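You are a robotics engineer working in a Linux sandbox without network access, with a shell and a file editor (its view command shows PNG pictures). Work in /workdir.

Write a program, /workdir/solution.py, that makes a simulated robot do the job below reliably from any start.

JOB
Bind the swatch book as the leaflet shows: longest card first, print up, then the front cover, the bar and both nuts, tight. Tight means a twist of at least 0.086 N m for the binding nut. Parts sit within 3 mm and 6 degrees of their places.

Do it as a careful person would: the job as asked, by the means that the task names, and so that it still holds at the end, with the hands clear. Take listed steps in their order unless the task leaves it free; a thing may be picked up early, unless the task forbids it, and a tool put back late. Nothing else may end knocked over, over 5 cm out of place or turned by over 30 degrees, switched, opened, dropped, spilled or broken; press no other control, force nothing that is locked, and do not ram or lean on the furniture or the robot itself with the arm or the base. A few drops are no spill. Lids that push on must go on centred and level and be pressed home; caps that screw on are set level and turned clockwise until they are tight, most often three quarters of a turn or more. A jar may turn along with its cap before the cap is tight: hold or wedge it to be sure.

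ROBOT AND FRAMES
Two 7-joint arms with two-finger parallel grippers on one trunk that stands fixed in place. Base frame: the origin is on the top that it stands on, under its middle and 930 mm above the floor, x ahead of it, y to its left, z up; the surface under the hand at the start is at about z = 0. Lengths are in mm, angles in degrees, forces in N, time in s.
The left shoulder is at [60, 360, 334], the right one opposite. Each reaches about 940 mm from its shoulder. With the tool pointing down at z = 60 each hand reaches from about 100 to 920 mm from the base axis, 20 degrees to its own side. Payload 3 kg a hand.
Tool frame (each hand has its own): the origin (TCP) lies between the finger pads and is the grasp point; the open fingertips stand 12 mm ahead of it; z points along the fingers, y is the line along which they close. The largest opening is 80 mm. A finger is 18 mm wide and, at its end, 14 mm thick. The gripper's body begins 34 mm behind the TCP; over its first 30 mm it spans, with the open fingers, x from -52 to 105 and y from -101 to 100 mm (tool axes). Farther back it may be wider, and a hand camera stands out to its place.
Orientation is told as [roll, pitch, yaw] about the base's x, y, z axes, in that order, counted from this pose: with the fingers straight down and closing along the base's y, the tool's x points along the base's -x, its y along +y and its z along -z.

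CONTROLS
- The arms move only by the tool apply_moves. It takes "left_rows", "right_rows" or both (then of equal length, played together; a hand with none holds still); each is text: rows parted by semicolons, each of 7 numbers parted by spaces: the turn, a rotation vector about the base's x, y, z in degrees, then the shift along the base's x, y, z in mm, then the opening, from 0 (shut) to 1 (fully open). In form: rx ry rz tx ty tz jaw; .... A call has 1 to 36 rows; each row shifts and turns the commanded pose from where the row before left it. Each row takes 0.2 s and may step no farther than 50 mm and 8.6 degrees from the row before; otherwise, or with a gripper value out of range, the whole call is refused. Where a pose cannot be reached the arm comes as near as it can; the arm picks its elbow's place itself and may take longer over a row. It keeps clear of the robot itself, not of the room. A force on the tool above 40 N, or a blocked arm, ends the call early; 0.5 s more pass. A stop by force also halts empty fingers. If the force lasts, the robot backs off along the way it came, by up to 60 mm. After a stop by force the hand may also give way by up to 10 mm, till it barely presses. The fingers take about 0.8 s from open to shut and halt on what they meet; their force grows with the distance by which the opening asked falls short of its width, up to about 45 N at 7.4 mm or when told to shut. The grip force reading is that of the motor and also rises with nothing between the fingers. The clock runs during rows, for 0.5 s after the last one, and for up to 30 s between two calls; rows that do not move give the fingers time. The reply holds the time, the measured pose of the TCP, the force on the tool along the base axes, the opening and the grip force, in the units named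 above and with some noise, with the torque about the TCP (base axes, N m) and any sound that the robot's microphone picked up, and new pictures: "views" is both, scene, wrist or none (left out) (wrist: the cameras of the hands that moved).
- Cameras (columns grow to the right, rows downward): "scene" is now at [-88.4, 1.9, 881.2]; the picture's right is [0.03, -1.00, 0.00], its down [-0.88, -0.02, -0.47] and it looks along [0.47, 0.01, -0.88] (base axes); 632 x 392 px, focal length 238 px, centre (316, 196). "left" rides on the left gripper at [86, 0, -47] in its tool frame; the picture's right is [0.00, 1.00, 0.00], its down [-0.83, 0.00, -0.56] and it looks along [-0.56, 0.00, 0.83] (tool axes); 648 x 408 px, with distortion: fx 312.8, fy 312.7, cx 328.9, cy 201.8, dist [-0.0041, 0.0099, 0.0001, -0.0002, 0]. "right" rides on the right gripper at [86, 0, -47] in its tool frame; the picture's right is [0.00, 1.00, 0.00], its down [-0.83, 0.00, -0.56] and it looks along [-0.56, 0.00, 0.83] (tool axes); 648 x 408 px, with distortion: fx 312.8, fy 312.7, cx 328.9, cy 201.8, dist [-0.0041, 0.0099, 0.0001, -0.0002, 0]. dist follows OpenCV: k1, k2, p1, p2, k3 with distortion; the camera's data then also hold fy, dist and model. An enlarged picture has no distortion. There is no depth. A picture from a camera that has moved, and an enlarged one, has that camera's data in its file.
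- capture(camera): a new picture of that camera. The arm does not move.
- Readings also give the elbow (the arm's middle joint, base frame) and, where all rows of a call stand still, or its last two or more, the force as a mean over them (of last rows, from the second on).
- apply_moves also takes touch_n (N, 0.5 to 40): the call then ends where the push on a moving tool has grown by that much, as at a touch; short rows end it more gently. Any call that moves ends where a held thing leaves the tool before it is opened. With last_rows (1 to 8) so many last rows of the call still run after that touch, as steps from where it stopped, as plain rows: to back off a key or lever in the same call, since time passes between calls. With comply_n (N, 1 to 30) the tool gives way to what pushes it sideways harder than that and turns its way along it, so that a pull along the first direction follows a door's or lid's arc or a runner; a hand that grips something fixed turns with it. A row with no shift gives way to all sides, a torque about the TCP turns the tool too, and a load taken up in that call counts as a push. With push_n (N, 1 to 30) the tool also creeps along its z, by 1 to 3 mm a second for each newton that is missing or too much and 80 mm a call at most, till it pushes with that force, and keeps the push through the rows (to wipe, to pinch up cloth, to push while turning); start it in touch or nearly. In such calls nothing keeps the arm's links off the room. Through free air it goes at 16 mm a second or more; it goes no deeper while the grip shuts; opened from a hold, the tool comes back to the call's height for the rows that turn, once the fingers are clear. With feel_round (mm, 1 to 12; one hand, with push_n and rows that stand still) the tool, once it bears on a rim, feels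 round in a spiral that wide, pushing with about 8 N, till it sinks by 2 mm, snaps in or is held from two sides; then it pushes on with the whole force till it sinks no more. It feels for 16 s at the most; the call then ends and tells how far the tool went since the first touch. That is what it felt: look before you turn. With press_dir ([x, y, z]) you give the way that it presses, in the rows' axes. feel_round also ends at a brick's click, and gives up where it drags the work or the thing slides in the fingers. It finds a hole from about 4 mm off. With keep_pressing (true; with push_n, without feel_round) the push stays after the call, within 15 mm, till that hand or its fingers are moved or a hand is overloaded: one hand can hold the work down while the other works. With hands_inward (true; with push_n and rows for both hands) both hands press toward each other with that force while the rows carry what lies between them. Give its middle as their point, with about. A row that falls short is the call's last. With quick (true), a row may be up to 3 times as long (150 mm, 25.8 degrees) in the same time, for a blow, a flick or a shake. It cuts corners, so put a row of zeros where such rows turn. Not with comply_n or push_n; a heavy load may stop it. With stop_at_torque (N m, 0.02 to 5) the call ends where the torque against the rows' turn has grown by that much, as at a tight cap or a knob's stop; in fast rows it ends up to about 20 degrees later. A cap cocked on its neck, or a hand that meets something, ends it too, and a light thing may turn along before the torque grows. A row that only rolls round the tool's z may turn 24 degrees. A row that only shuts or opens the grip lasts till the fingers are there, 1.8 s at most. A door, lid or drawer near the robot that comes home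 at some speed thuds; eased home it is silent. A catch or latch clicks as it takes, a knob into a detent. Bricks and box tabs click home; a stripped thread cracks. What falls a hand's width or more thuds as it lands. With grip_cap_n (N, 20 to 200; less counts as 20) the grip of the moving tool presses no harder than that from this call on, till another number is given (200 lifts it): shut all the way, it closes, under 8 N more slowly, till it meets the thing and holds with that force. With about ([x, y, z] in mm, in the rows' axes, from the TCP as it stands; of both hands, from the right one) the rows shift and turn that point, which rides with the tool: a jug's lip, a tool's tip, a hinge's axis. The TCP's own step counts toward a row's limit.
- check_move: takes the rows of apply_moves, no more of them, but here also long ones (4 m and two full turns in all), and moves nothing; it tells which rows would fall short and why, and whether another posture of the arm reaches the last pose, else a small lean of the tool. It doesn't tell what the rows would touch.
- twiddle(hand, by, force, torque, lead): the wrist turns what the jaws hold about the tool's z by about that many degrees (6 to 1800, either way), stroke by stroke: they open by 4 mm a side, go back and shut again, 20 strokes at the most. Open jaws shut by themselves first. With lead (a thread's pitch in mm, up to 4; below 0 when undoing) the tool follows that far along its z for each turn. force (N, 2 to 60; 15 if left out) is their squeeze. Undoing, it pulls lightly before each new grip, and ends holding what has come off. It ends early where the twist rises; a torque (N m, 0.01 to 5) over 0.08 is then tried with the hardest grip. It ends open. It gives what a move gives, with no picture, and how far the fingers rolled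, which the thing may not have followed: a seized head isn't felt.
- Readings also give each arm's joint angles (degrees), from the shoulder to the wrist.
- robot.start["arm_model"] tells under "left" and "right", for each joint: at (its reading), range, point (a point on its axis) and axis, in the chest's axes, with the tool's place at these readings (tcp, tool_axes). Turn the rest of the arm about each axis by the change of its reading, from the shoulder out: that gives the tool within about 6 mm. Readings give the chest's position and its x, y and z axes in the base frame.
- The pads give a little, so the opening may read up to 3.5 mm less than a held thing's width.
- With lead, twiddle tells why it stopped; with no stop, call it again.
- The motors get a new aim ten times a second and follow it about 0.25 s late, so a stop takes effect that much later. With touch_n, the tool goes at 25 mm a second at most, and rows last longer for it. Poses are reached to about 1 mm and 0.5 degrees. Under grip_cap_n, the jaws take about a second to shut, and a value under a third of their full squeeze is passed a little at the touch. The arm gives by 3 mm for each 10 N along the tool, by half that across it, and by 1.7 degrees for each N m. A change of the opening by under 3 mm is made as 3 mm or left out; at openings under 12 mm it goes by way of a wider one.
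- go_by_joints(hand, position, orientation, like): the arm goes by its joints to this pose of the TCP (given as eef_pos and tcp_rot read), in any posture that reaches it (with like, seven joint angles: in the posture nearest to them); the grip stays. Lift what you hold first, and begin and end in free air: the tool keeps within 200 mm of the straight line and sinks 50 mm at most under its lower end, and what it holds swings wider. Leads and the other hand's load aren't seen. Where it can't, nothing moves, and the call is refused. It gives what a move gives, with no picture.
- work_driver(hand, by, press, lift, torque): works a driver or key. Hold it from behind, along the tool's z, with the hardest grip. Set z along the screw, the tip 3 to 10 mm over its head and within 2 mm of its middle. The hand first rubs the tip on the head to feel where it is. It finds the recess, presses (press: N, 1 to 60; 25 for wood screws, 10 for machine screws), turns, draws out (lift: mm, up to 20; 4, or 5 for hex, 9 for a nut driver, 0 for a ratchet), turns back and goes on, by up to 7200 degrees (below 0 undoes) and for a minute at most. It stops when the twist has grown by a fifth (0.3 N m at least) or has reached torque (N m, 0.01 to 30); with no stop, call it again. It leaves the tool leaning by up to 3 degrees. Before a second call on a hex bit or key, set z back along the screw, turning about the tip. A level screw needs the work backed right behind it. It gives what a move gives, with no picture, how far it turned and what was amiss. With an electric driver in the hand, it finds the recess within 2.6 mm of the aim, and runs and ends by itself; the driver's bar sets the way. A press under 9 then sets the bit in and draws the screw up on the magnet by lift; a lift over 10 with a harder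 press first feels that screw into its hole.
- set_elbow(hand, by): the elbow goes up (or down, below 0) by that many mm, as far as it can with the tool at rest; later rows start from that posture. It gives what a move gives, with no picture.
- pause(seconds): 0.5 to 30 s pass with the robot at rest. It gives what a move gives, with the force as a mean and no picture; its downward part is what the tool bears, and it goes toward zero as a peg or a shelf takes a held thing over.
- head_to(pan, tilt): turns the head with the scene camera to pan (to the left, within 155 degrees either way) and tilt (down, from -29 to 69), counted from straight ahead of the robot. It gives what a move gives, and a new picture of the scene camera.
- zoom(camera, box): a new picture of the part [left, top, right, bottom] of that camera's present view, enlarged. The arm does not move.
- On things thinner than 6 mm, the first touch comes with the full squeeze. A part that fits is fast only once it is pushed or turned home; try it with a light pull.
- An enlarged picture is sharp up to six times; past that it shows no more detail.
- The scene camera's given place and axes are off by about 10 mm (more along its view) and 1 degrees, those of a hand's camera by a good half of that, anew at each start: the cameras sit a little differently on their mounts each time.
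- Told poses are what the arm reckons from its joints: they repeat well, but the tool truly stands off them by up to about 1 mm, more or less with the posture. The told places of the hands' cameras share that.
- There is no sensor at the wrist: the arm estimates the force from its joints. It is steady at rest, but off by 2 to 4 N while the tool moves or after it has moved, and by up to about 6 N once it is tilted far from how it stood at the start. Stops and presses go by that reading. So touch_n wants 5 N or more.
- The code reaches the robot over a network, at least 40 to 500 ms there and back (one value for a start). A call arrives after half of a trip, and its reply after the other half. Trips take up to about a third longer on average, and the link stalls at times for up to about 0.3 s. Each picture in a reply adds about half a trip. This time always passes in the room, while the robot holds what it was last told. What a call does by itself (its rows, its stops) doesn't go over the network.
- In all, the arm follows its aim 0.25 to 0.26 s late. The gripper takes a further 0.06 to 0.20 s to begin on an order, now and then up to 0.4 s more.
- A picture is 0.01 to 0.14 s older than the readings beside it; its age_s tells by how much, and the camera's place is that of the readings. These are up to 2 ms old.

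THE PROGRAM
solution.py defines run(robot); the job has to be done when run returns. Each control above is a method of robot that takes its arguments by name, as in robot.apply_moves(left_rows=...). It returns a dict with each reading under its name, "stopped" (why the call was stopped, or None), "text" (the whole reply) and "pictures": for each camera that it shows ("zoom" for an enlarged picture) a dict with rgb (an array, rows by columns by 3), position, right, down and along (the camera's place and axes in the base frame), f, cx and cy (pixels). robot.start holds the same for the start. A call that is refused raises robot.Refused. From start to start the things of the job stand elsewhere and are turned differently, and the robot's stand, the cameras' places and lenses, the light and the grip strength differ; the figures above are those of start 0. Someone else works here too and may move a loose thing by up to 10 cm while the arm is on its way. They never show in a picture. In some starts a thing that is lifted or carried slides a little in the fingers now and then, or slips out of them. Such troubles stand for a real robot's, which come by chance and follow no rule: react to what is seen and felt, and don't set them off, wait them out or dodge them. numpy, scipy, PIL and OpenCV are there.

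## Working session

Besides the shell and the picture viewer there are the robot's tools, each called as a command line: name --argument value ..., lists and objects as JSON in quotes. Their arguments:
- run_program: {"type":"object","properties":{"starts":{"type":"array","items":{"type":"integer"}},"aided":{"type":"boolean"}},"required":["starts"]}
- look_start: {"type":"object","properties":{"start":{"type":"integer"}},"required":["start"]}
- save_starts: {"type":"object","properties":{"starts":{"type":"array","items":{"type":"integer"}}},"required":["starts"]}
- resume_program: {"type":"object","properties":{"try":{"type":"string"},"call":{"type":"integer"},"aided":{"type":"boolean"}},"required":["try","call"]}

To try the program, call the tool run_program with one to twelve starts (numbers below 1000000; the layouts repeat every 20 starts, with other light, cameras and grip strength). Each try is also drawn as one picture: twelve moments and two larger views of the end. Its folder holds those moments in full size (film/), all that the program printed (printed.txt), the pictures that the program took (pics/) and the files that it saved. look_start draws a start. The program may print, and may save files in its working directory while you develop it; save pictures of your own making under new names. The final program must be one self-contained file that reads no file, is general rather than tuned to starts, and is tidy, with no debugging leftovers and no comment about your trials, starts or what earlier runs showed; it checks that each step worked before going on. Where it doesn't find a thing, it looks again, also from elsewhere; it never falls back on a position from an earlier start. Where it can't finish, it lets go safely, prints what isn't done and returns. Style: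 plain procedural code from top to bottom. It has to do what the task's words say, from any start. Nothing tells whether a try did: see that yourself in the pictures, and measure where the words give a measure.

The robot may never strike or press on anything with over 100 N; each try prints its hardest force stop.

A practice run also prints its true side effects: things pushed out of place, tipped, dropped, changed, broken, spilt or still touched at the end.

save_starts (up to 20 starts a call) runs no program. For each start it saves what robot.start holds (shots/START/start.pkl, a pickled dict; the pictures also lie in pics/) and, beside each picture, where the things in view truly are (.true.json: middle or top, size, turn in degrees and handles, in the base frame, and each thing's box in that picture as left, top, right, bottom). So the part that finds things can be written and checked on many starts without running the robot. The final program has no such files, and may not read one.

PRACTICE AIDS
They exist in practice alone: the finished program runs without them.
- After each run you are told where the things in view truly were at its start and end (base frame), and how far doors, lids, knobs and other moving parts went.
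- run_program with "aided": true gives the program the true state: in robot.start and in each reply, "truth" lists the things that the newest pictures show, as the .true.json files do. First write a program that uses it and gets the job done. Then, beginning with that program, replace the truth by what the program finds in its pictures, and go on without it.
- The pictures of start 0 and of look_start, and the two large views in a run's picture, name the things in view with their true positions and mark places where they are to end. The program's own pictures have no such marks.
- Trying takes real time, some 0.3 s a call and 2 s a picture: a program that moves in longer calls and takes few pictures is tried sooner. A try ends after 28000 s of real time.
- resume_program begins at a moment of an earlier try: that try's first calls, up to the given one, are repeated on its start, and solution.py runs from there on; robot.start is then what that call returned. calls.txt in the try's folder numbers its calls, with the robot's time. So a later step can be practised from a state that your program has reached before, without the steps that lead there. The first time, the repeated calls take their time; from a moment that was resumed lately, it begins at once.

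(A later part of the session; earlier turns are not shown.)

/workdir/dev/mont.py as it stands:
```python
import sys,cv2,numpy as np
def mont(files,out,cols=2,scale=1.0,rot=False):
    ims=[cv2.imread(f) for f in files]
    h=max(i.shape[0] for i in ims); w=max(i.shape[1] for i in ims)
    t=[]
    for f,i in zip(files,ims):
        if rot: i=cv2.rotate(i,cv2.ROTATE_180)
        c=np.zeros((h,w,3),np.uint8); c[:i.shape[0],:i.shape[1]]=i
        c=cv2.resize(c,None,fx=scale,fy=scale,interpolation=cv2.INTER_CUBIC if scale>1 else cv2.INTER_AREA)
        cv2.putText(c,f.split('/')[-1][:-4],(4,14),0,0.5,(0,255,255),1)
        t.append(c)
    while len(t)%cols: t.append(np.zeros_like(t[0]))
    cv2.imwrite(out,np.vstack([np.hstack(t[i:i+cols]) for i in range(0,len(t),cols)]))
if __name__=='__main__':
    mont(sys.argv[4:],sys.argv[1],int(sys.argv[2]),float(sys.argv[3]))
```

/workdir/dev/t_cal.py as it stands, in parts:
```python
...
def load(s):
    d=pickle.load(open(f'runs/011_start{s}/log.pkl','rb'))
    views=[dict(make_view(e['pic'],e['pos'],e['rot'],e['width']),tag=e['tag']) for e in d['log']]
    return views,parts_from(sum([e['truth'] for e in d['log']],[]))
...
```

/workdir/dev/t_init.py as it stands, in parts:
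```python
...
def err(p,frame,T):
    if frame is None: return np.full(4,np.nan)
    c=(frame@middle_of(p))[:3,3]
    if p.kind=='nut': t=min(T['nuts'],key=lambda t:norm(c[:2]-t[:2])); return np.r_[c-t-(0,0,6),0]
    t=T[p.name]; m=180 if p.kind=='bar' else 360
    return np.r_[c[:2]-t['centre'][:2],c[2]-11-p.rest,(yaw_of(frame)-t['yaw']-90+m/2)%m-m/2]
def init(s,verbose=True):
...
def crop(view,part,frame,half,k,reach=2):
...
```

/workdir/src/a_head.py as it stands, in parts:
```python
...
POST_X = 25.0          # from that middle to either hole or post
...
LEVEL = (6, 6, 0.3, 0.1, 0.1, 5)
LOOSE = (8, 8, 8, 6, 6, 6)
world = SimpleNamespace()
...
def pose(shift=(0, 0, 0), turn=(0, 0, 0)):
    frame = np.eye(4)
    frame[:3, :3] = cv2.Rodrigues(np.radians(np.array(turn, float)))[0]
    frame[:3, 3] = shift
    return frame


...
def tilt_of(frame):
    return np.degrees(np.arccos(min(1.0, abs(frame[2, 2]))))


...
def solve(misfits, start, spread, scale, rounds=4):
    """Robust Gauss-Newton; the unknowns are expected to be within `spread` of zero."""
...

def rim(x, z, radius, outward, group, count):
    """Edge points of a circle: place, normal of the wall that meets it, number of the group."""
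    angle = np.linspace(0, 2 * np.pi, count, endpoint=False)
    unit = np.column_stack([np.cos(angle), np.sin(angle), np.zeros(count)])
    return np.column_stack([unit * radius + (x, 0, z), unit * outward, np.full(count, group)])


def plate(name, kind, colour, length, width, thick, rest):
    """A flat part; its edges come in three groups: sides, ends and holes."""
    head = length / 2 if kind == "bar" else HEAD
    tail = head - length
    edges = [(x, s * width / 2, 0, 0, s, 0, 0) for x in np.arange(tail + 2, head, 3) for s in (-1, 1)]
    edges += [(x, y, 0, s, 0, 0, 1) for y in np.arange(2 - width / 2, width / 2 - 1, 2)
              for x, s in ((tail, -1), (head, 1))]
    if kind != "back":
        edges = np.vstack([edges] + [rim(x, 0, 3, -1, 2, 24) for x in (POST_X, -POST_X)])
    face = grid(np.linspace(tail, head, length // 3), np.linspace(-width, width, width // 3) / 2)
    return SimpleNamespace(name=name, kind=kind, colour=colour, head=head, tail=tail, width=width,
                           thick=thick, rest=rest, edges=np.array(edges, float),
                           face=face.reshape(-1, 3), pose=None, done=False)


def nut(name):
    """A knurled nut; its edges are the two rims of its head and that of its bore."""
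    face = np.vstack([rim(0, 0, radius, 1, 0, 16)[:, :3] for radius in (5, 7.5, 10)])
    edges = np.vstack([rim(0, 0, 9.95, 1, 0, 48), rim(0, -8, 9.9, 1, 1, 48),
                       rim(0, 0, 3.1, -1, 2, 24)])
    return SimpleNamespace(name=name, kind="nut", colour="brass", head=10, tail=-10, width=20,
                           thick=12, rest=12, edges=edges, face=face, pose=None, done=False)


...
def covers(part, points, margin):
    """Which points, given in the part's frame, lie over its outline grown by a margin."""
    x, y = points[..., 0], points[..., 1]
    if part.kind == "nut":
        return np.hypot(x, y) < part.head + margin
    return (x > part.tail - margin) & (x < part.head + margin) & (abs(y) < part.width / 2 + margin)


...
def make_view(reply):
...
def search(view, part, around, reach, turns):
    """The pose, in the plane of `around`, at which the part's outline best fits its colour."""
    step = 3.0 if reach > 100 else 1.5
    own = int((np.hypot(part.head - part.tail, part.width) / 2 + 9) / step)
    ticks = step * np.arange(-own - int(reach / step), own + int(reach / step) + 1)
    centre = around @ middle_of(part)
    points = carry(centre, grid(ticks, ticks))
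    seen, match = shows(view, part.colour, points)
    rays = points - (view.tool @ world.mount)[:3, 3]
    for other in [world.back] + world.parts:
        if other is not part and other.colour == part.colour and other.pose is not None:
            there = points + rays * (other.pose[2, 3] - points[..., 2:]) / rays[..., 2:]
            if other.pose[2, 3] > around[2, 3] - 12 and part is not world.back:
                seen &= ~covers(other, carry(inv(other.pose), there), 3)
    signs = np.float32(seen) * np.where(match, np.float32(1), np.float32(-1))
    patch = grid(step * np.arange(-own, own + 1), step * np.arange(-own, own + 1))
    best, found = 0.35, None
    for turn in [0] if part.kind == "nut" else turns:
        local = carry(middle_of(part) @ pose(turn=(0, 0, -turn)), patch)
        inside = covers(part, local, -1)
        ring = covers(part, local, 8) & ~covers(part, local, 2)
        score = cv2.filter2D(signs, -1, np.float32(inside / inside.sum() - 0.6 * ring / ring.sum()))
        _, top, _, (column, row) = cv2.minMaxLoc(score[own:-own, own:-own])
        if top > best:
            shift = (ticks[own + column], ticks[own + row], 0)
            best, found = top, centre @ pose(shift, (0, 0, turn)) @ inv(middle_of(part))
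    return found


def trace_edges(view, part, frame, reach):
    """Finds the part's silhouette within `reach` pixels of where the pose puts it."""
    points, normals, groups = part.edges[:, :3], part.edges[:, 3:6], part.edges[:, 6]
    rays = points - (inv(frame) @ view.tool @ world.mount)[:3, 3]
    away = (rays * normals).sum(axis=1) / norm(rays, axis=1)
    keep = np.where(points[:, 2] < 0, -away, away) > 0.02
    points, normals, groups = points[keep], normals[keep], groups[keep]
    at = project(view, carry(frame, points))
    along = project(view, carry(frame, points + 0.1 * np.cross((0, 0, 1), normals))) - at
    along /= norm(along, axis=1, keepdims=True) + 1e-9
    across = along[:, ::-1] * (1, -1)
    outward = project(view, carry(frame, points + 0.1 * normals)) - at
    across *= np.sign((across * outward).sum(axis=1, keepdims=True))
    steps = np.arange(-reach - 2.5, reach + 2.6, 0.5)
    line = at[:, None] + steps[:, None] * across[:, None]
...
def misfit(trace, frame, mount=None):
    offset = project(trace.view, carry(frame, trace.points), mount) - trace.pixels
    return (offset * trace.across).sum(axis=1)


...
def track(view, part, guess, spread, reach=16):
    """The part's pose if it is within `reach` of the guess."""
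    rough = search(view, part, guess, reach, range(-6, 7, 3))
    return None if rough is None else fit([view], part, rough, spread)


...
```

```bash
cd /workdir && ls runs/007_start0 runs/008_start0 runs/010_start0 runs/012_start21 && ls runs/012_start21/pics && head -c 5000 runs/008_start0/printed.txt && cat solution.py
```

```text
runs/007_start0:
calls.txt
film
film.png
pics
printed.txt
solution.py

runs/008_start0:
calls.txt
film
film.png
pics
printed.txt
solution.py

runs/010_start0:
calls.txt
film
film.png
pics
printed.txt
solution.py

runs/012_start21:
calls.txt
film
film.png
log.pkl
pics
printed.txt
solution.py
000_left.json
000_left.png
000_right.json
000_right.png
000_scene.json
000_scene.png
002_right.json
002_right.png
004_right.json
004_right.png
005_right.json
005_right.png
006_right.json
006_right.png
007_right.json
007_right.png
009_right.json
009_right.png
011_right.json
011_right.png
015_right.json
015_right.png
017_right.json
017_right.png
018_right.json
018_right.png
019_right.json
019_right.png
 198.8 start -> [372.6, 5.1, 58.0] [-0.1, -0.1, 90.0] F [-0.6, -0.5, 1.7] T [0.02, -0.15, 0.15] w 71.8 17.1 stopped in row 10 (right hand): the force on the tool changed by as much as was asked; the commanded pose now lies on the row's line, as far along as the tool got []
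 202.9 rel 4 {'push_n': 5, 'feel_round': 2, 'views': 'wrist'} -> [371.7, 5.6, 50.5] [0.1, -0.1, 90.1] F [-0.1, 1.3, 1.0] T [-0.11, -0.12, 0.23] w 71.8 17.1 stopped in row 4 (right hand): it sank and bears again, or is held from two sides; the commanded pose is now the measured one []
    TEXT ['the right tool went since the first touch: [-1.0, 0.6, -7.4]', 'stopped in row 4 (right hand): it sank and bears again, or is held from two sides; the commanded pose is now the measured one'] ['stopped', 'text', 'the right tool went since the first touch', 'stopped in row 4 (right hand)', 'truth', 'pictures']
     truth {'name': 'back cover', 'centre': [325.0, 6.0, 34.0], 'yaw': -90.0, 'tilt': 0, 'foot_top_z': [11.0, 57.0]}
     truth {'name': 'binding bar', 'centre': [372.0, 6.0, 42.0], 'yaw': 90.0, 'tilt': 0, 'foot_top_z': [38.0, 46.0]}
 204.7 right [373, 5, 54] None -> [372.7, 5.9, 53.7] [0.2, -0.1, 90.1] F [-0.1, 1.2, -0.3] T [-0.18, -0.04, 0.14] w 71.8 16.6 None []
     truth {'name': 'binding bar', 'centre': [373.0, 6.0, 46.0], 'yaw': 90.0, 'tilt': 0, 'foot_top_z': [42.0, 50.0]}
 206.0 right [373.0, 5.0, 54.0] None -> [373.5, 5.9, 54.0] [0.2, -0.1, 90.1] F [-0.5, 1.4, 0.3] T [-0.2, -0.12, 0.14] w 80.0 0.1 None []
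 207.8 right [373, 5, 100] None -> [372.7, 5.1, 99.9] [0.2, -0.1, 90.1] F [-0.4, 1.1, 0.5] T [-0.15, -0.25, -0.1] w 80.0 0.1 None []
     truth {'name': 'binding bar', 'centre': [373.0, 6.0, 42.0], 'yaw': 90.0, 'tilt': 0, 'foot_top_z': [38.0, 46.0]}
 211.6 right [505, 33, 90] (0, 0, -20) -> [504.7, 33.9, 90.3] [0.0, 0.2, -20.1] F [0.4, 0.8, 0.1] T [-0.17, -0.06, 0.23] w 29.0 0.1 None []
 215.1 right [505, 33, 25] None -> [504.7, 33.7, 25.2] [0.0, 0.1, -19.8] F [0.0, 1.2, 1.6] T [-0.13, -0.19, 0.14] w 29.0 0.2 None []
 216.9 right [505.0, 33.0, 25.0] None -> [504.7, 33.3, 25.1] [0.1, 0.1, -19.8] F [0.2, 1.3, 1.4] T [-0.13, -0.15, 0.14] w 19.1 17.1 None []
 219.0 right [505, 33, 85] None -> [504.5, 33.5, 85.6] [0.1, 0.1, -19.8] F [-0.5, -0.3, -0.1] T [-0.16, -0.03, 0.26] w 19.1 17.2 None []
 220.8 right [398.5, 5.5, 85.0] (0, 0, 0) -> [398.7, 5.6, 85.6] [0.1, -0.1, -0.1] F [-0.2, 0.8, 1.6] T [0.08, -0.1, 0.16] w 19.1 17.6 None []
 222.6 right [398.5, 5.5, 75.0] None -> [398.0, 5.8, 75.2] [0.1, 0.0, -0.1] F [0.0, 0.5, 1.3] T [0.16, -0.05, 0.32] w 19.1 17.6 None []
     truth {'name': 'binding nut', 'centre': [398.0, 5.0, 67.0], 'yaw': -71.0, 'tilt': 0, 'foot_top_z': [61.0, 73.0]}
     truth {'name': 'binding nut', 'centre': [488.0, -5.0, 17.0], 'yaw': 88.0, 'tilt': 0, 'foot_top_z': [11.0, 23.0]}
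 227.2 right [398.5, 5.5, 66.0] None -> [397.9, 5.9, 67.0] [0.1, 0.1, -0.1] F [-2.4, 1.0, 1.8] T [0.14, -0.05, 0.41] w 18.9 17.2 None []
     truth {'name': 'binding nut', 'centre': [397.0, 6.0, 59.0], 'yaw': -73.0, 'tilt': 1, 'foot_top_z': [53.0, 65.0]}
     truth {'name': 'binding nut', 'centre': [488.0, -5.0, 17.0], 'yaw': 88.0, 'tilt': 0, 'foot_top_z': [11.0, 23.0]}
 256.0 twiddle -> [396.4, 5.7, 64.9] [-0.1, -0.3, -0.1] F [-1.6, 0.8, 0.1] T [0.08, -0.12, 0.09] w 31.1 0.0 None []
    TEXT ['fingers rolled: 360.0', 'strokes: 4'] ['stopped', 'text', 'fingers rolled', 'strokes', 'truth', 'pictures']
     truth {'name': 'binding bar', 'centre': [373.0, 6.0, 42.0], 'yaw': 90.0, 'tilt': 0, 'foot_top_z': [38.0, 46.0]}
     truth {'name': 'binding nut', 'centre': [397.0, 5.0, 57.0], 'yaw': -74.0, 'tilt': 0, 'foot_top_z': [51.0, 63.0]}
     truth {'name': 'binding nut', 'centre': [488.0, -5.0, 17.0], 'yaw': 88.0, 'tilt': 0, 'foot_top_z': [11.0, 23.0]}
 318.3 twiddle -> [395.9, 4.7, 61.9] [-0.8, 0.6, -90.9] F [-1.4, 0.4, 1.4] T [-0.1, -0.06, 0.18] w 31.1 0.1 None []
    TEXT ['fingers rolled: 990.0', 'strokes: 7'] ['stopped', 'text', 'fingers rolled', 'strokes', 'truth', 'pictures']
     truth {'name': 'binding bar', 'centre': [373.0, 5.0, 43.0], 'yaw': 90.0, 'tilt': 0, 'foot_top_z': [39.0, 47.0]}
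     truth {'name': 'binding nut', 'centre': [396.0, 5.0, 55.0], 'yaw': 15.0, 'tilt': 0, 'foot_top_z': [49.0, 61.0]}
     truth {'name': 'binding nut', 'centre': [488.0, -5.0, 17.0], 'yaw': 88.0, 'tilt': 0, 'foot_top_z': [11.0, 23.0]}
 387.3 twiddle -> [396.1, 5.1, 60.1] [0.8, 0.3, 43.7] F [0.0, 1.1, -0.1] T [-0.01, -0.15, 0.1] w 31.1 0.0 the twist at the wrist rose to the torque asked for []
    TEXT ['fingers rolled: 801.0', 'strokes: 7', 'stopped: the twist at the wrist rose to the torque asked for'] ['stopped', 'text', 'fingers rolled', 'strokes', 'truth', 'pictures']
     truth {'name': 'binding bar', 'centre': [373.0, 5.0, 43.0], 'yaw': 90.0, 'tilt': 0, 'foot_top_z': [39.0, 47.0]}
     truth {'name': 'binding nut', 'centre': [396.0, 5.0, 53.0], 'yaw': -91.0, 'tilt': 0, 'foot_top_z': [47.0, 59.0]}
     truth {'name': 'binding nut', 'centre': [488.0, -5.import numpy as np, cv2, pickle
from scipy.spatial.transform import Rotation as Rot
def rpy(a): return Rot.from_euler('xyz', a, degrees=True)
class S: pass
def init(robot):
    S.last=robot.start; S.cmd={}; S.jaw={'left':1.,'right':1.}
    for h in ('left','right'): sync(h)
def sync(h): S.cmd[h]=(np.array(S.last[h+'_eef_pos'],float), rpy(S.last[h+'_tcp_rot']))
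def show(tag,h='right'):
    L=S.last
    print(f"{L['time_s']:6.1f} {tag} ->", L[h+'_eef_pos'], L[h+'_tcp_rot'], 'F',L[h+'_force'],'T',L[h+'_wrist_torque'], 'w',L[h+'_grip_width'], L[h+'_gripper_force'], L['stopped'], [l for l in L['text'].split('\n') if ':' not in l or 'sound' in l or 'hear' in l])
def goto(robot, hand, p, r=None, jaw=None, views=None, step=45., still=0, **kw):
    p0,r0=S.cmd[hand]; r1=r0 if r is None else rpy(r)
    if jaw is not None: S.jaw[hand]=jaw
    dp=np.array(p,float)-p0; dr=(r1*r0.inv()).as_rotvec(degrees=True)
    n=max(1,int(np.ceil(max(np.linalg.norm(dp)/step,np.linalg.norm(dr)/8))))
    rows=[' '.join(f'{v:.4f}' for v in list(dr/n)+list(dp/n)+[S.jaw[hand]])]*n+[f'0 0 0 0 0 0 {S.jaw[hand]}']*still
    a={hand+'_rows':';'.join(rows)}
    if views: a['views']=views
    S.last=robot.apply_moves(**a,**kw)
    S.cmd[hand]=(np.array(p,float),r1)
    if S.last['stopped']: sync(hand)
    show(f'{hand} {np.round(p,1).tolist()} {r}',hand)
    return S.last
def grip(robot,hand,jaw,**kw):
    return goto(robot,hand,S.cmd[hand][0],jaw=jaw,**kw)
def truth(*names):
    for t in S.last.get('truth',[]):
        if any(n in t['name'] for n in names): print('     truth',{k:v for k,v in t.items() if k not in('box','size')})
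def proj(pic, P):
    d = np.array(P, float)-pic['position']
    return np.array([pic['cx']+pic['f']*(d@pic['right'])/(d@pic['along']), pic['cy']+pic['f']*(d@pic['down'])/(d@pic['along'])])
def zoom_at(robot, hand, P, k=4):
    u,v = proj(S.last['pictures'][hand], P)
    w,h=648/k,408/k
    l=min(max(u-w/2,0),648-w); t=min(max(v-h/2,0),408-h)
    return robot.zoom(camera=hand, box=[int(l),int(t),int(l+w),int(t+h)])
def rel(robot, hand, rows, **kw):
    S.last = robot.apply_moves(**{hand+'_rows': ';'.join(' '.join(f'{v:.4f}' for v in list(r)+[S.jaw[hand]]) for r in rows)}, **kw)
    p,r=S.cmd[hand]
    for q in rows:
        p=p+np.array(q[3:6]); r=Rot.from_rotvec(q[:3],degrees=True)*r
    S.cmd[hand]=(p,r)
    if S.last['stopped'] or 'push_n' in kw: sync(hand)
    show(f'rel {len(rows)} {kw}',hand)
def extra():
    std=('left_','right_','chest','head pan','time_s','right joints','left joints')
    print('    TEXT',[l for l in S.last['text'].split('\n') if not l.startswith(std)], [k for k in S.last if not k.startswith(std)])
def show(tag,h='right'):
    if S.last['stopped']: print(tag,S.last['stopped'])
def run(robot):
    init(robot); H='right'
    x,y,_=[t for t in robot.start['truth'] if t['name']=='back cover'][0]['centre']
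    log=[]
    def keep(tag):
        L=S.last
        log.append(dict(tag=tag,pic=L['pictures'][H],pos=L[H+'_eef_pos'],rot=L[H+'_tcp_rot'],joints=L[H+'_joint angles'],truth=L['truth'],width=L[H+'_grip_width']))
    def roll(a,tag=None):
        n=int(np.ceil(abs(a)/24)); rel(robot,H,[[0,0,a/n,0,0,0]]*n+[[0]*6],**({'views':'wrist'} if tag else {}))
        if tag: keep(tag)
    def look(tag,p,r): goto(robot,H,p,r,views='wrist',still=1); keep(tag)
    goto(robot,'left',[400,560,360])
    look('first',[320,0,360],(0,15,0))
    look('s1',[x-5,y-35,360],(0,15,0))
    look('s2',[x-5,y+35,360],(0,15,0))
    look('s3',[x+55,y,360],(0,15,0))
    look('y0',[x+55,y,110],(0,0,0))
    roll(90,'y90'); roll(90)
    look('y180lean',[x+10,y,100],(0,20,180))
    goto(robot,H,[x+55,y,110],(0,0,180)); roll(-180)
    look('white',[x+163,y+112,90],(0,0,0))
    look('nuts',[x+160,y,90],(0,0,0))
    look('red',[x+163,y-112,90],(0,0,0))
    look('cover',[x-27,y-112,90],(0,0,0))
    pickle.dump(dict(log=log,start=robot.start),open('log.pkl','wb'))
```

View /workdir/start0/pics/000_scene.png

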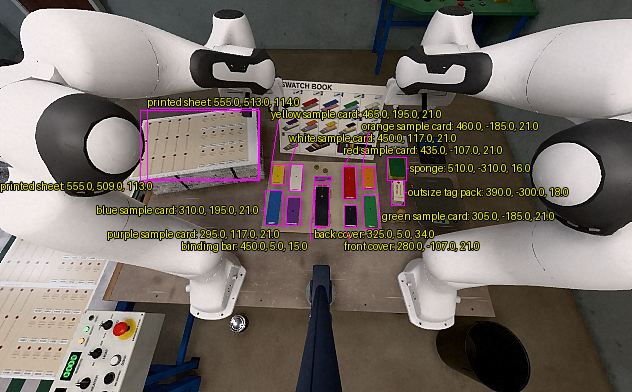

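```bash
cd /workdir && ls runs/007_start0/pics runs/008_start0/pics | grep png | tr '\n' ' ' && python3 dev/mont.py /tmp/m.png 3 0.8 runs/007_start0/pics/010_right.png runs/007_start0/pics/048_right.png runs/007_start0/pics/086_right.png runs/007_start0/pics/100_right.png runs/008_start0/pics/114_right.png runs/008_start0/pics/125_right.png; cat runs/007_start0/pics/010_right.json
```

```text
000_left.png 000_right.png 000_scene.png 003_right.png 010_right.png 015_right.png 016_right.png 023_right.png 028_right.png 029_right.png 036_right.png 040_right.png 041_right.png 048_right.png 052_right.png 053_right.png 060_right.png 064_right.png 065_right.png 072_right.png 076_right.png 079_right.png 080_right.png 086_right.png 090_right.png 094_right.png 100_right.png 104_right.png 105_right.png 107_right.png 111_right.png 112_right.png 114_right.png 116_right.png 118_right.png 122_right.png 113_right.png 114_right.png 116_right.png 118_right.png 125_right.png 126_right.png 131_right.png 135_right.png 139_right.png 142_right.png 146_right.png {"position": [296.1, 5.4, 115.1], "right": [-0.0021, 1.0, 0.0003], "down": [0.8262, 0.0016, 0.5635], "along": [0.5634, 0.0015, -0.8262], "f": 312.8, "cx": 328.9, "cy": 201.8, "fy": 312.7, "dist": [-0.0041, 0.0099, 0.0001, -0.0002, 0], "model": "radial", "age_s": 0.038}
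```

View /tmp/m.png

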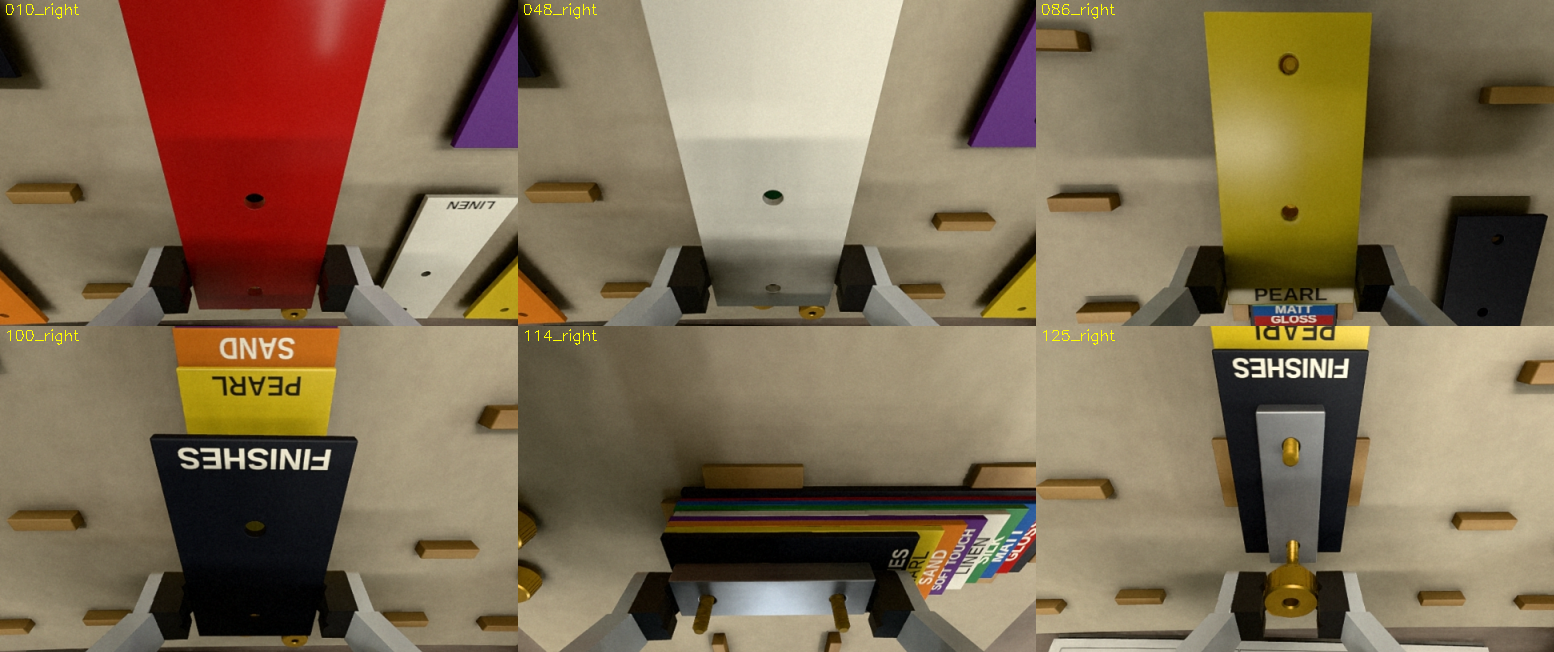

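```bash
cd /workdir && export OMP_NUM_THREADS=1 && cat > dev/cache_init.py <<'EOF'
import sys; sys.path.insert(0,'dev')
from t_init import *
out={}
for s in (21,22,23,24,27,29,31,32,34,35,36,38):
    R,T,views=init(s,False)
    out[s]=dict(world=dict(world.__dict__),R=R,T=T)
pickle.dump(out,open('/tmp/inits.pkl','wb'))
EOF
python3 dev/cache_init.py && cat > dev/t_bar.py <<'EOF'
import sys; sys.path.insert(0,'dev')
from t_init import *
D=pickle.load(open('/tmp/inits.pkl','rb'))
ims=[]
for s,d in D.items():
    world.__dict__.update(d['world']); R,T=d['R'],d['T']
    v=make_view(R['nuts']); v.rgb=R['nuts']['pictures']['right']['rgb']; p=world.parts[8]
    f=track(v,p,p.pose,LEVEL); g=track(v,p,p.pose,LOOSE)
    print(s,err(p,p.pose,T),err(p,f,T),err(p,g,T),None if g is None else tilt_of(g).round(1))
    im=crop(v,p,p.pose if f is None else f,np.array([110,55]),3)
    cv2.putText(im,str(s),(3,20),0,.7,(0,255,255),2); ims.append(im)
cv2.imwrite('/tmp/m.png',np.vstack([np.hstack(ims[i:i+3]) for i in range(0,12,3)]))
EOF
python3 dev/t_bar.py
```

```text
21 [-0.66 -0.19  0.   -0.27] [nan nan nan nan] [-1.31  1.75  3.58 -4.13] 14.2
22 [-0.1   0.18  0.   -0.29] [ 1.71  0.14 -0.33 -0.34] [ 0.87  0.08 -0.3  -0.11] 7.8
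23 [ 0.13  0.26  0.   -0.17] [0.48 0.21 0.05 0.33] [ 0.32  0.4   0.04 -0.02] 1.6
24 [-0.14 -0.05  0.   -0.17] [-0.11 -0.62 -0.17  0.8 ] [-0.15 -0.27 -0.11 -0.09] 1.8
27 [-0.36  0.19  0.   -0.3 ] [ 0.26  0.19 -0.25 -0.05] [ 0.18  0.91  0.1  -1.32] 3.0
29 [-0.68  0.64  0.   -0.2 ] [-0.71  0.68  0.06  0.09] [-0.6   0.66  0.12  0.07] 1.6
31 [0.01 0.07 0.   0.07] [nan nan nan nan] [-1.11  1.87  2.21 -3.49] 12.0
32 [ 0.25 -0.24  0.   -0.17] [-0.1  -0.46 -0.1  -0.12] [-0.01 -0.68 -0.07  0.42] 1.7
34 [-0.59 -0.21  0.    0.03] [-0.66 -0.37 -0.3   0.63] [-0.41 -0.03 -0.57 -0.24] 2.5
35 [-0.07 -0.49  0.    0.07] [-0.14 -0.68 -0.54  0.62] [ 0.02 -0.97 -0.8   0.97] 1.1
36 [-0.59 -1.24  0.   -0.45] [-0.58 -1.02 -0.54  0.19] [-0.39 -0.9  -0.72 -0.09] 1.3
38 [-0.18  0.92  0.   -0.2 ] [-0.25  0.62 -0.19  0.36] [-0.06  1.46 -0.64 -0.98] 3.0
```

View /tmp/m.png

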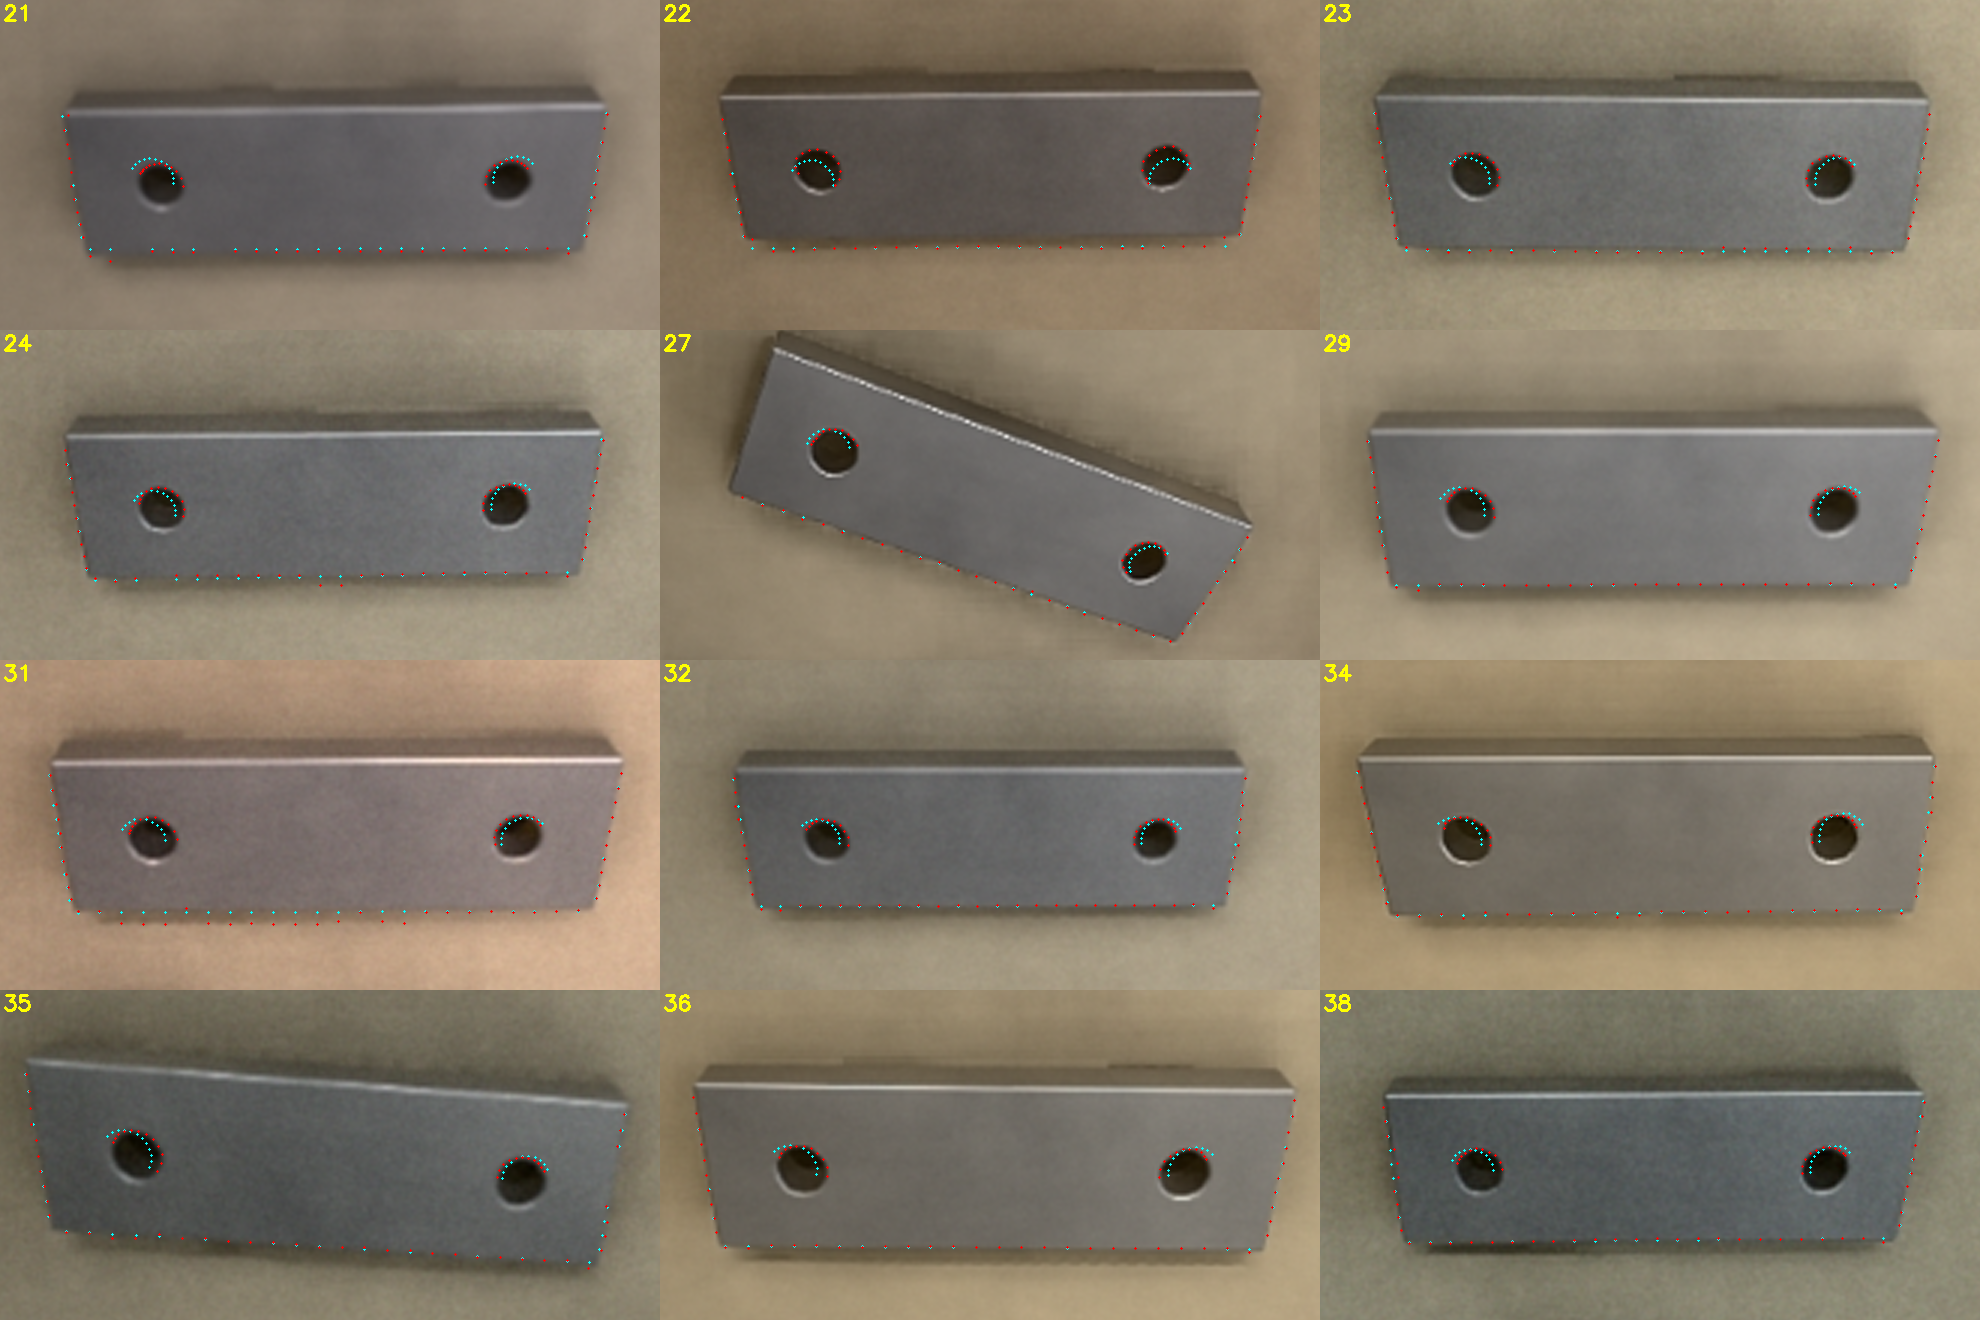

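```bash
cd /workdir && export OMP_NUM_THREADS=1 && python3 - <<'EOF'
import re
s=open('src/a_head.py').read()
s=s.replace('''def rim(x, z, radius, outward, group, count):
    """Edge points of a circle: place, normal of the wall that meets it, number of the group."""
    angle = np.linspace(0, 2 * np.pi, count, endpoint=False)
    unit = np.column_stack([np.cos(angle), np.sin(angle), np.zeros(count)])
    return np.column_stack([unit * radius + (x, 0, z), unit * outward, np.full(count, group)])
''','''# An edge point is a row: its place, the normal of the wall that meets it, the number of its group,
# and where it stands out: on walls that face away from the camera, toward it, or on all.
AWAY, TOWARD, ALWAYS = 1, -1, 0


def ring(x, z, radius, count):
    angle = np.linspace(0, 2 * np.pi, count, endpoint=False)
    return np.column_stack([x + radius * np.cos(angle), radius * np.sin(angle), np.full(count, z)])


def rim(x, z, radius, outward, group, facing, count):
    return np.column_stack([ring(x, z, radius, count), ring(0, 0, outward, count),
                            np.tile((group, facing), (count, 1))])
''')
s=s.replace('''    edges = [(x, s * width / 2, 0, 0, s, 0, 0) for x in np.arange(tail + 2, head, 3) for s in (-1, 1)]
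    edges += [(x, y, 0, s, 0, 0, 1) for y in np.arange(2 - width / 2, width / 2 - 1, 2)
              for x, s in ((tail, -1), (head, 1))]
    if kind != "back":
        edges = np.vstack([edges] + [rim(x, 0, 3, -1, 2, 24) for x in (POST_X, -POST_X)])
''','''    edges = [(x, s * width / 2, 0, 0, s, 0, 0, AWAY)
             for x in np.arange(tail + 2, head, 3) for s in (-1, 1)]
    edges += [(x, y, 0, s, 0, 0, 1, AWAY)
              for y in np.arange(2 - width / 2, width / 2 - 1, 2) for x, s in ((tail, -1), (head, 1))]
    if kind != "back":
        depth, facing = (-0.5, ALWAYS) if kind == "bar" else (0, AWAY)
        edges = np.vstack([edges] + [rim(x, depth, 3, -1, 2, facing, 24) for x in (POST_X, -POST_X)])
''')
s=s.replace('''    face = np.vstack([rim(0, 0, radius, 1, 0, 16)[:, :3] for radius in (5, 7.5, 10)])
    edges = np.vstack([rim(0, 0, 9.95, 1, 0, 48), rim(0, -8, 9.9, 1, 1, 48),
                       rim(0, 0, 3.1, -1, 2, 24)])
''','''    face = np.vstack([ring(0, 0, radius, 16) for radius in (5, 7.5, 10)])
    edges = np.vstack([rim(0, 0, 9.95, 1, 0, AWAY, 48), rim(0, -8, 9.9, 1, 1, TOWARD, 48),
                       rim(0, 0, 3.1, -1, 2, AWAY, 24)])
''')
s=s.replace('''    points, normals, groups = part.edges[:, :3], part.edges[:, 3:6], part.edges[:, 6]
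''','''    points, normals, (groups, facing) = part.edges[:, :3], part.edges[:, 3:6], part.edges[:, 6:].T
''')
s=s.replace('''    keep = np.where(points[:, 2] < 0, -away, away) > 0.02
''','''    keep = (facing * away > 0.02) | (facing == ALWAYS)
''')
s=s.replace("        ring = covers(part, local, 8) & ~covers(part, local, 2)\n","        halo = covers(part, local, 8) & ~covers(part, local, 2)\n").replace("0.6 * ring / ring.sum()","0.6 * halo / halo.sum()")
open('src/a_head.py','w').write(s)
EOF
python3 dev/cache_init.py && python3 dev/t_bar.py && cat > /tmp/t.py <<'EOF'
import sys; sys.path.insert(0,'dev')
from t_init import *
D=pickle.load(open('/tmp/inits.pkl','rb'))
out=[]
for s,d in D.items():
    world.__dict__.update(d['world']); R,T=d['R'],d['T']
    v=make_view(R['nuts']); p=world.parts[8]
    f=track(v,p,p.pose,LEVEL)
    t=trace_edges(v,p,f,2); P0=t.points.copy()
    def mis(x):
        P=P0.copy(); h=t.groups==2
        c=np.c_[np.sign(P[h,0])*25,0*P[h,0],P[h,2]]
        P[h]=c+(P[h]-c)*(1+x[4]/3)+(0,0,x[5])
        t.points=P
        return misfit(t,f@pose(x[:3],(0,0,x[3])))
    x=solve(mis,np.zeros(6),(5,5,5,5,5,5),0.4,8); out.append(x); print(s,x)
print(np.median(out,0))
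EOF
python3 /tmp/t.py
```

```text
21 [-0.57 -0.06  0.   -0.19] [nan nan nan nan] [ 0.24  0.9  -0.25 -1.5 ] 4.5
22 [-0.08  0.2   0.   -0.26] [nan nan nan nan] [ 1.29 -0.34 -2.48  1.52] 19.5
23 [ 0.16  0.33  0.   -0.1 ] [ 0.53  0.19 -0.14  0.31] [ 0.49  1.21 -0.53 -1.76] 5.3
24 [-0.11 -0.03  0.   -0.06] [-0.01 -0.62 -0.32  0.56] [ 0.13  0.49 -0.57 -2.03] 5.3
27 [-0.22  0.27  0.   -0.34] [ 0.68  0.5  -0.83 -0.1 ] [ 1.91  0.75 -3.75  0.41] 5.7
29 [-0.65  0.67  0.   -0.2 ] [-0.58  0.67 -0.11 -0.02] [-0.05  0.41 -0.57  0.65] 4.0
31 [0.08 0.09 0.   0.07] [nan nan nan nan] [ 0.92 -0.11 -1.1   1.7 ] 5.5
32 [ 0.41 -0.21  0.   -0.21] [ 0.03 -0.44 -0.28 -0.17] [ 0.53 -0.65 -0.8   0.27] 3.0
34 [-0.53 -0.19  0.    0.04] [-0.39 -0.41 -0.51  0.46] [-0.02  0.23 -1.05 -0.97] 4.6
35 [-0.04 -0.35  0.    0.19] [ 0.05 -0.73 -0.8   0.49] [ 1.1   0.33 -2.74 -2.56] 7.4
36 [-0.44 -1.1   0.   -0.34] [-0.45 -1.01 -0.68  0.13] [ 0.09 -0.86 -1.22 -0.42] 3.4
38 [-0.03  0.91  0.   -0.2 ] [-0.06  0.64 -0.43  0.3 ] [ 0.5   1.51 -1.37 -1.17] 3.7Traceback (most recent call last):
    m, n = a.shape[-2:]
    ^^^^
ValueError: not enough values to unpack (expected 2, got 0)

During handling of the above exception, another exception occurred:

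Traceback (most recent call last):
  File "/tmp/t.py", line 9, in <module>
    t=trace_edges(v,p,f,2); P0=t.points.copy()
  File "/workdir/src/a_head.py", line 279, in trace_edges
    rays = points - (inv(frame) @ view.tool @ world.mount)[:3, 3]
                     ~~~^^^^^^^
numpy.linalg.LinAlgError: 0-dimensional array given. Array must be at least two-dimensional
```

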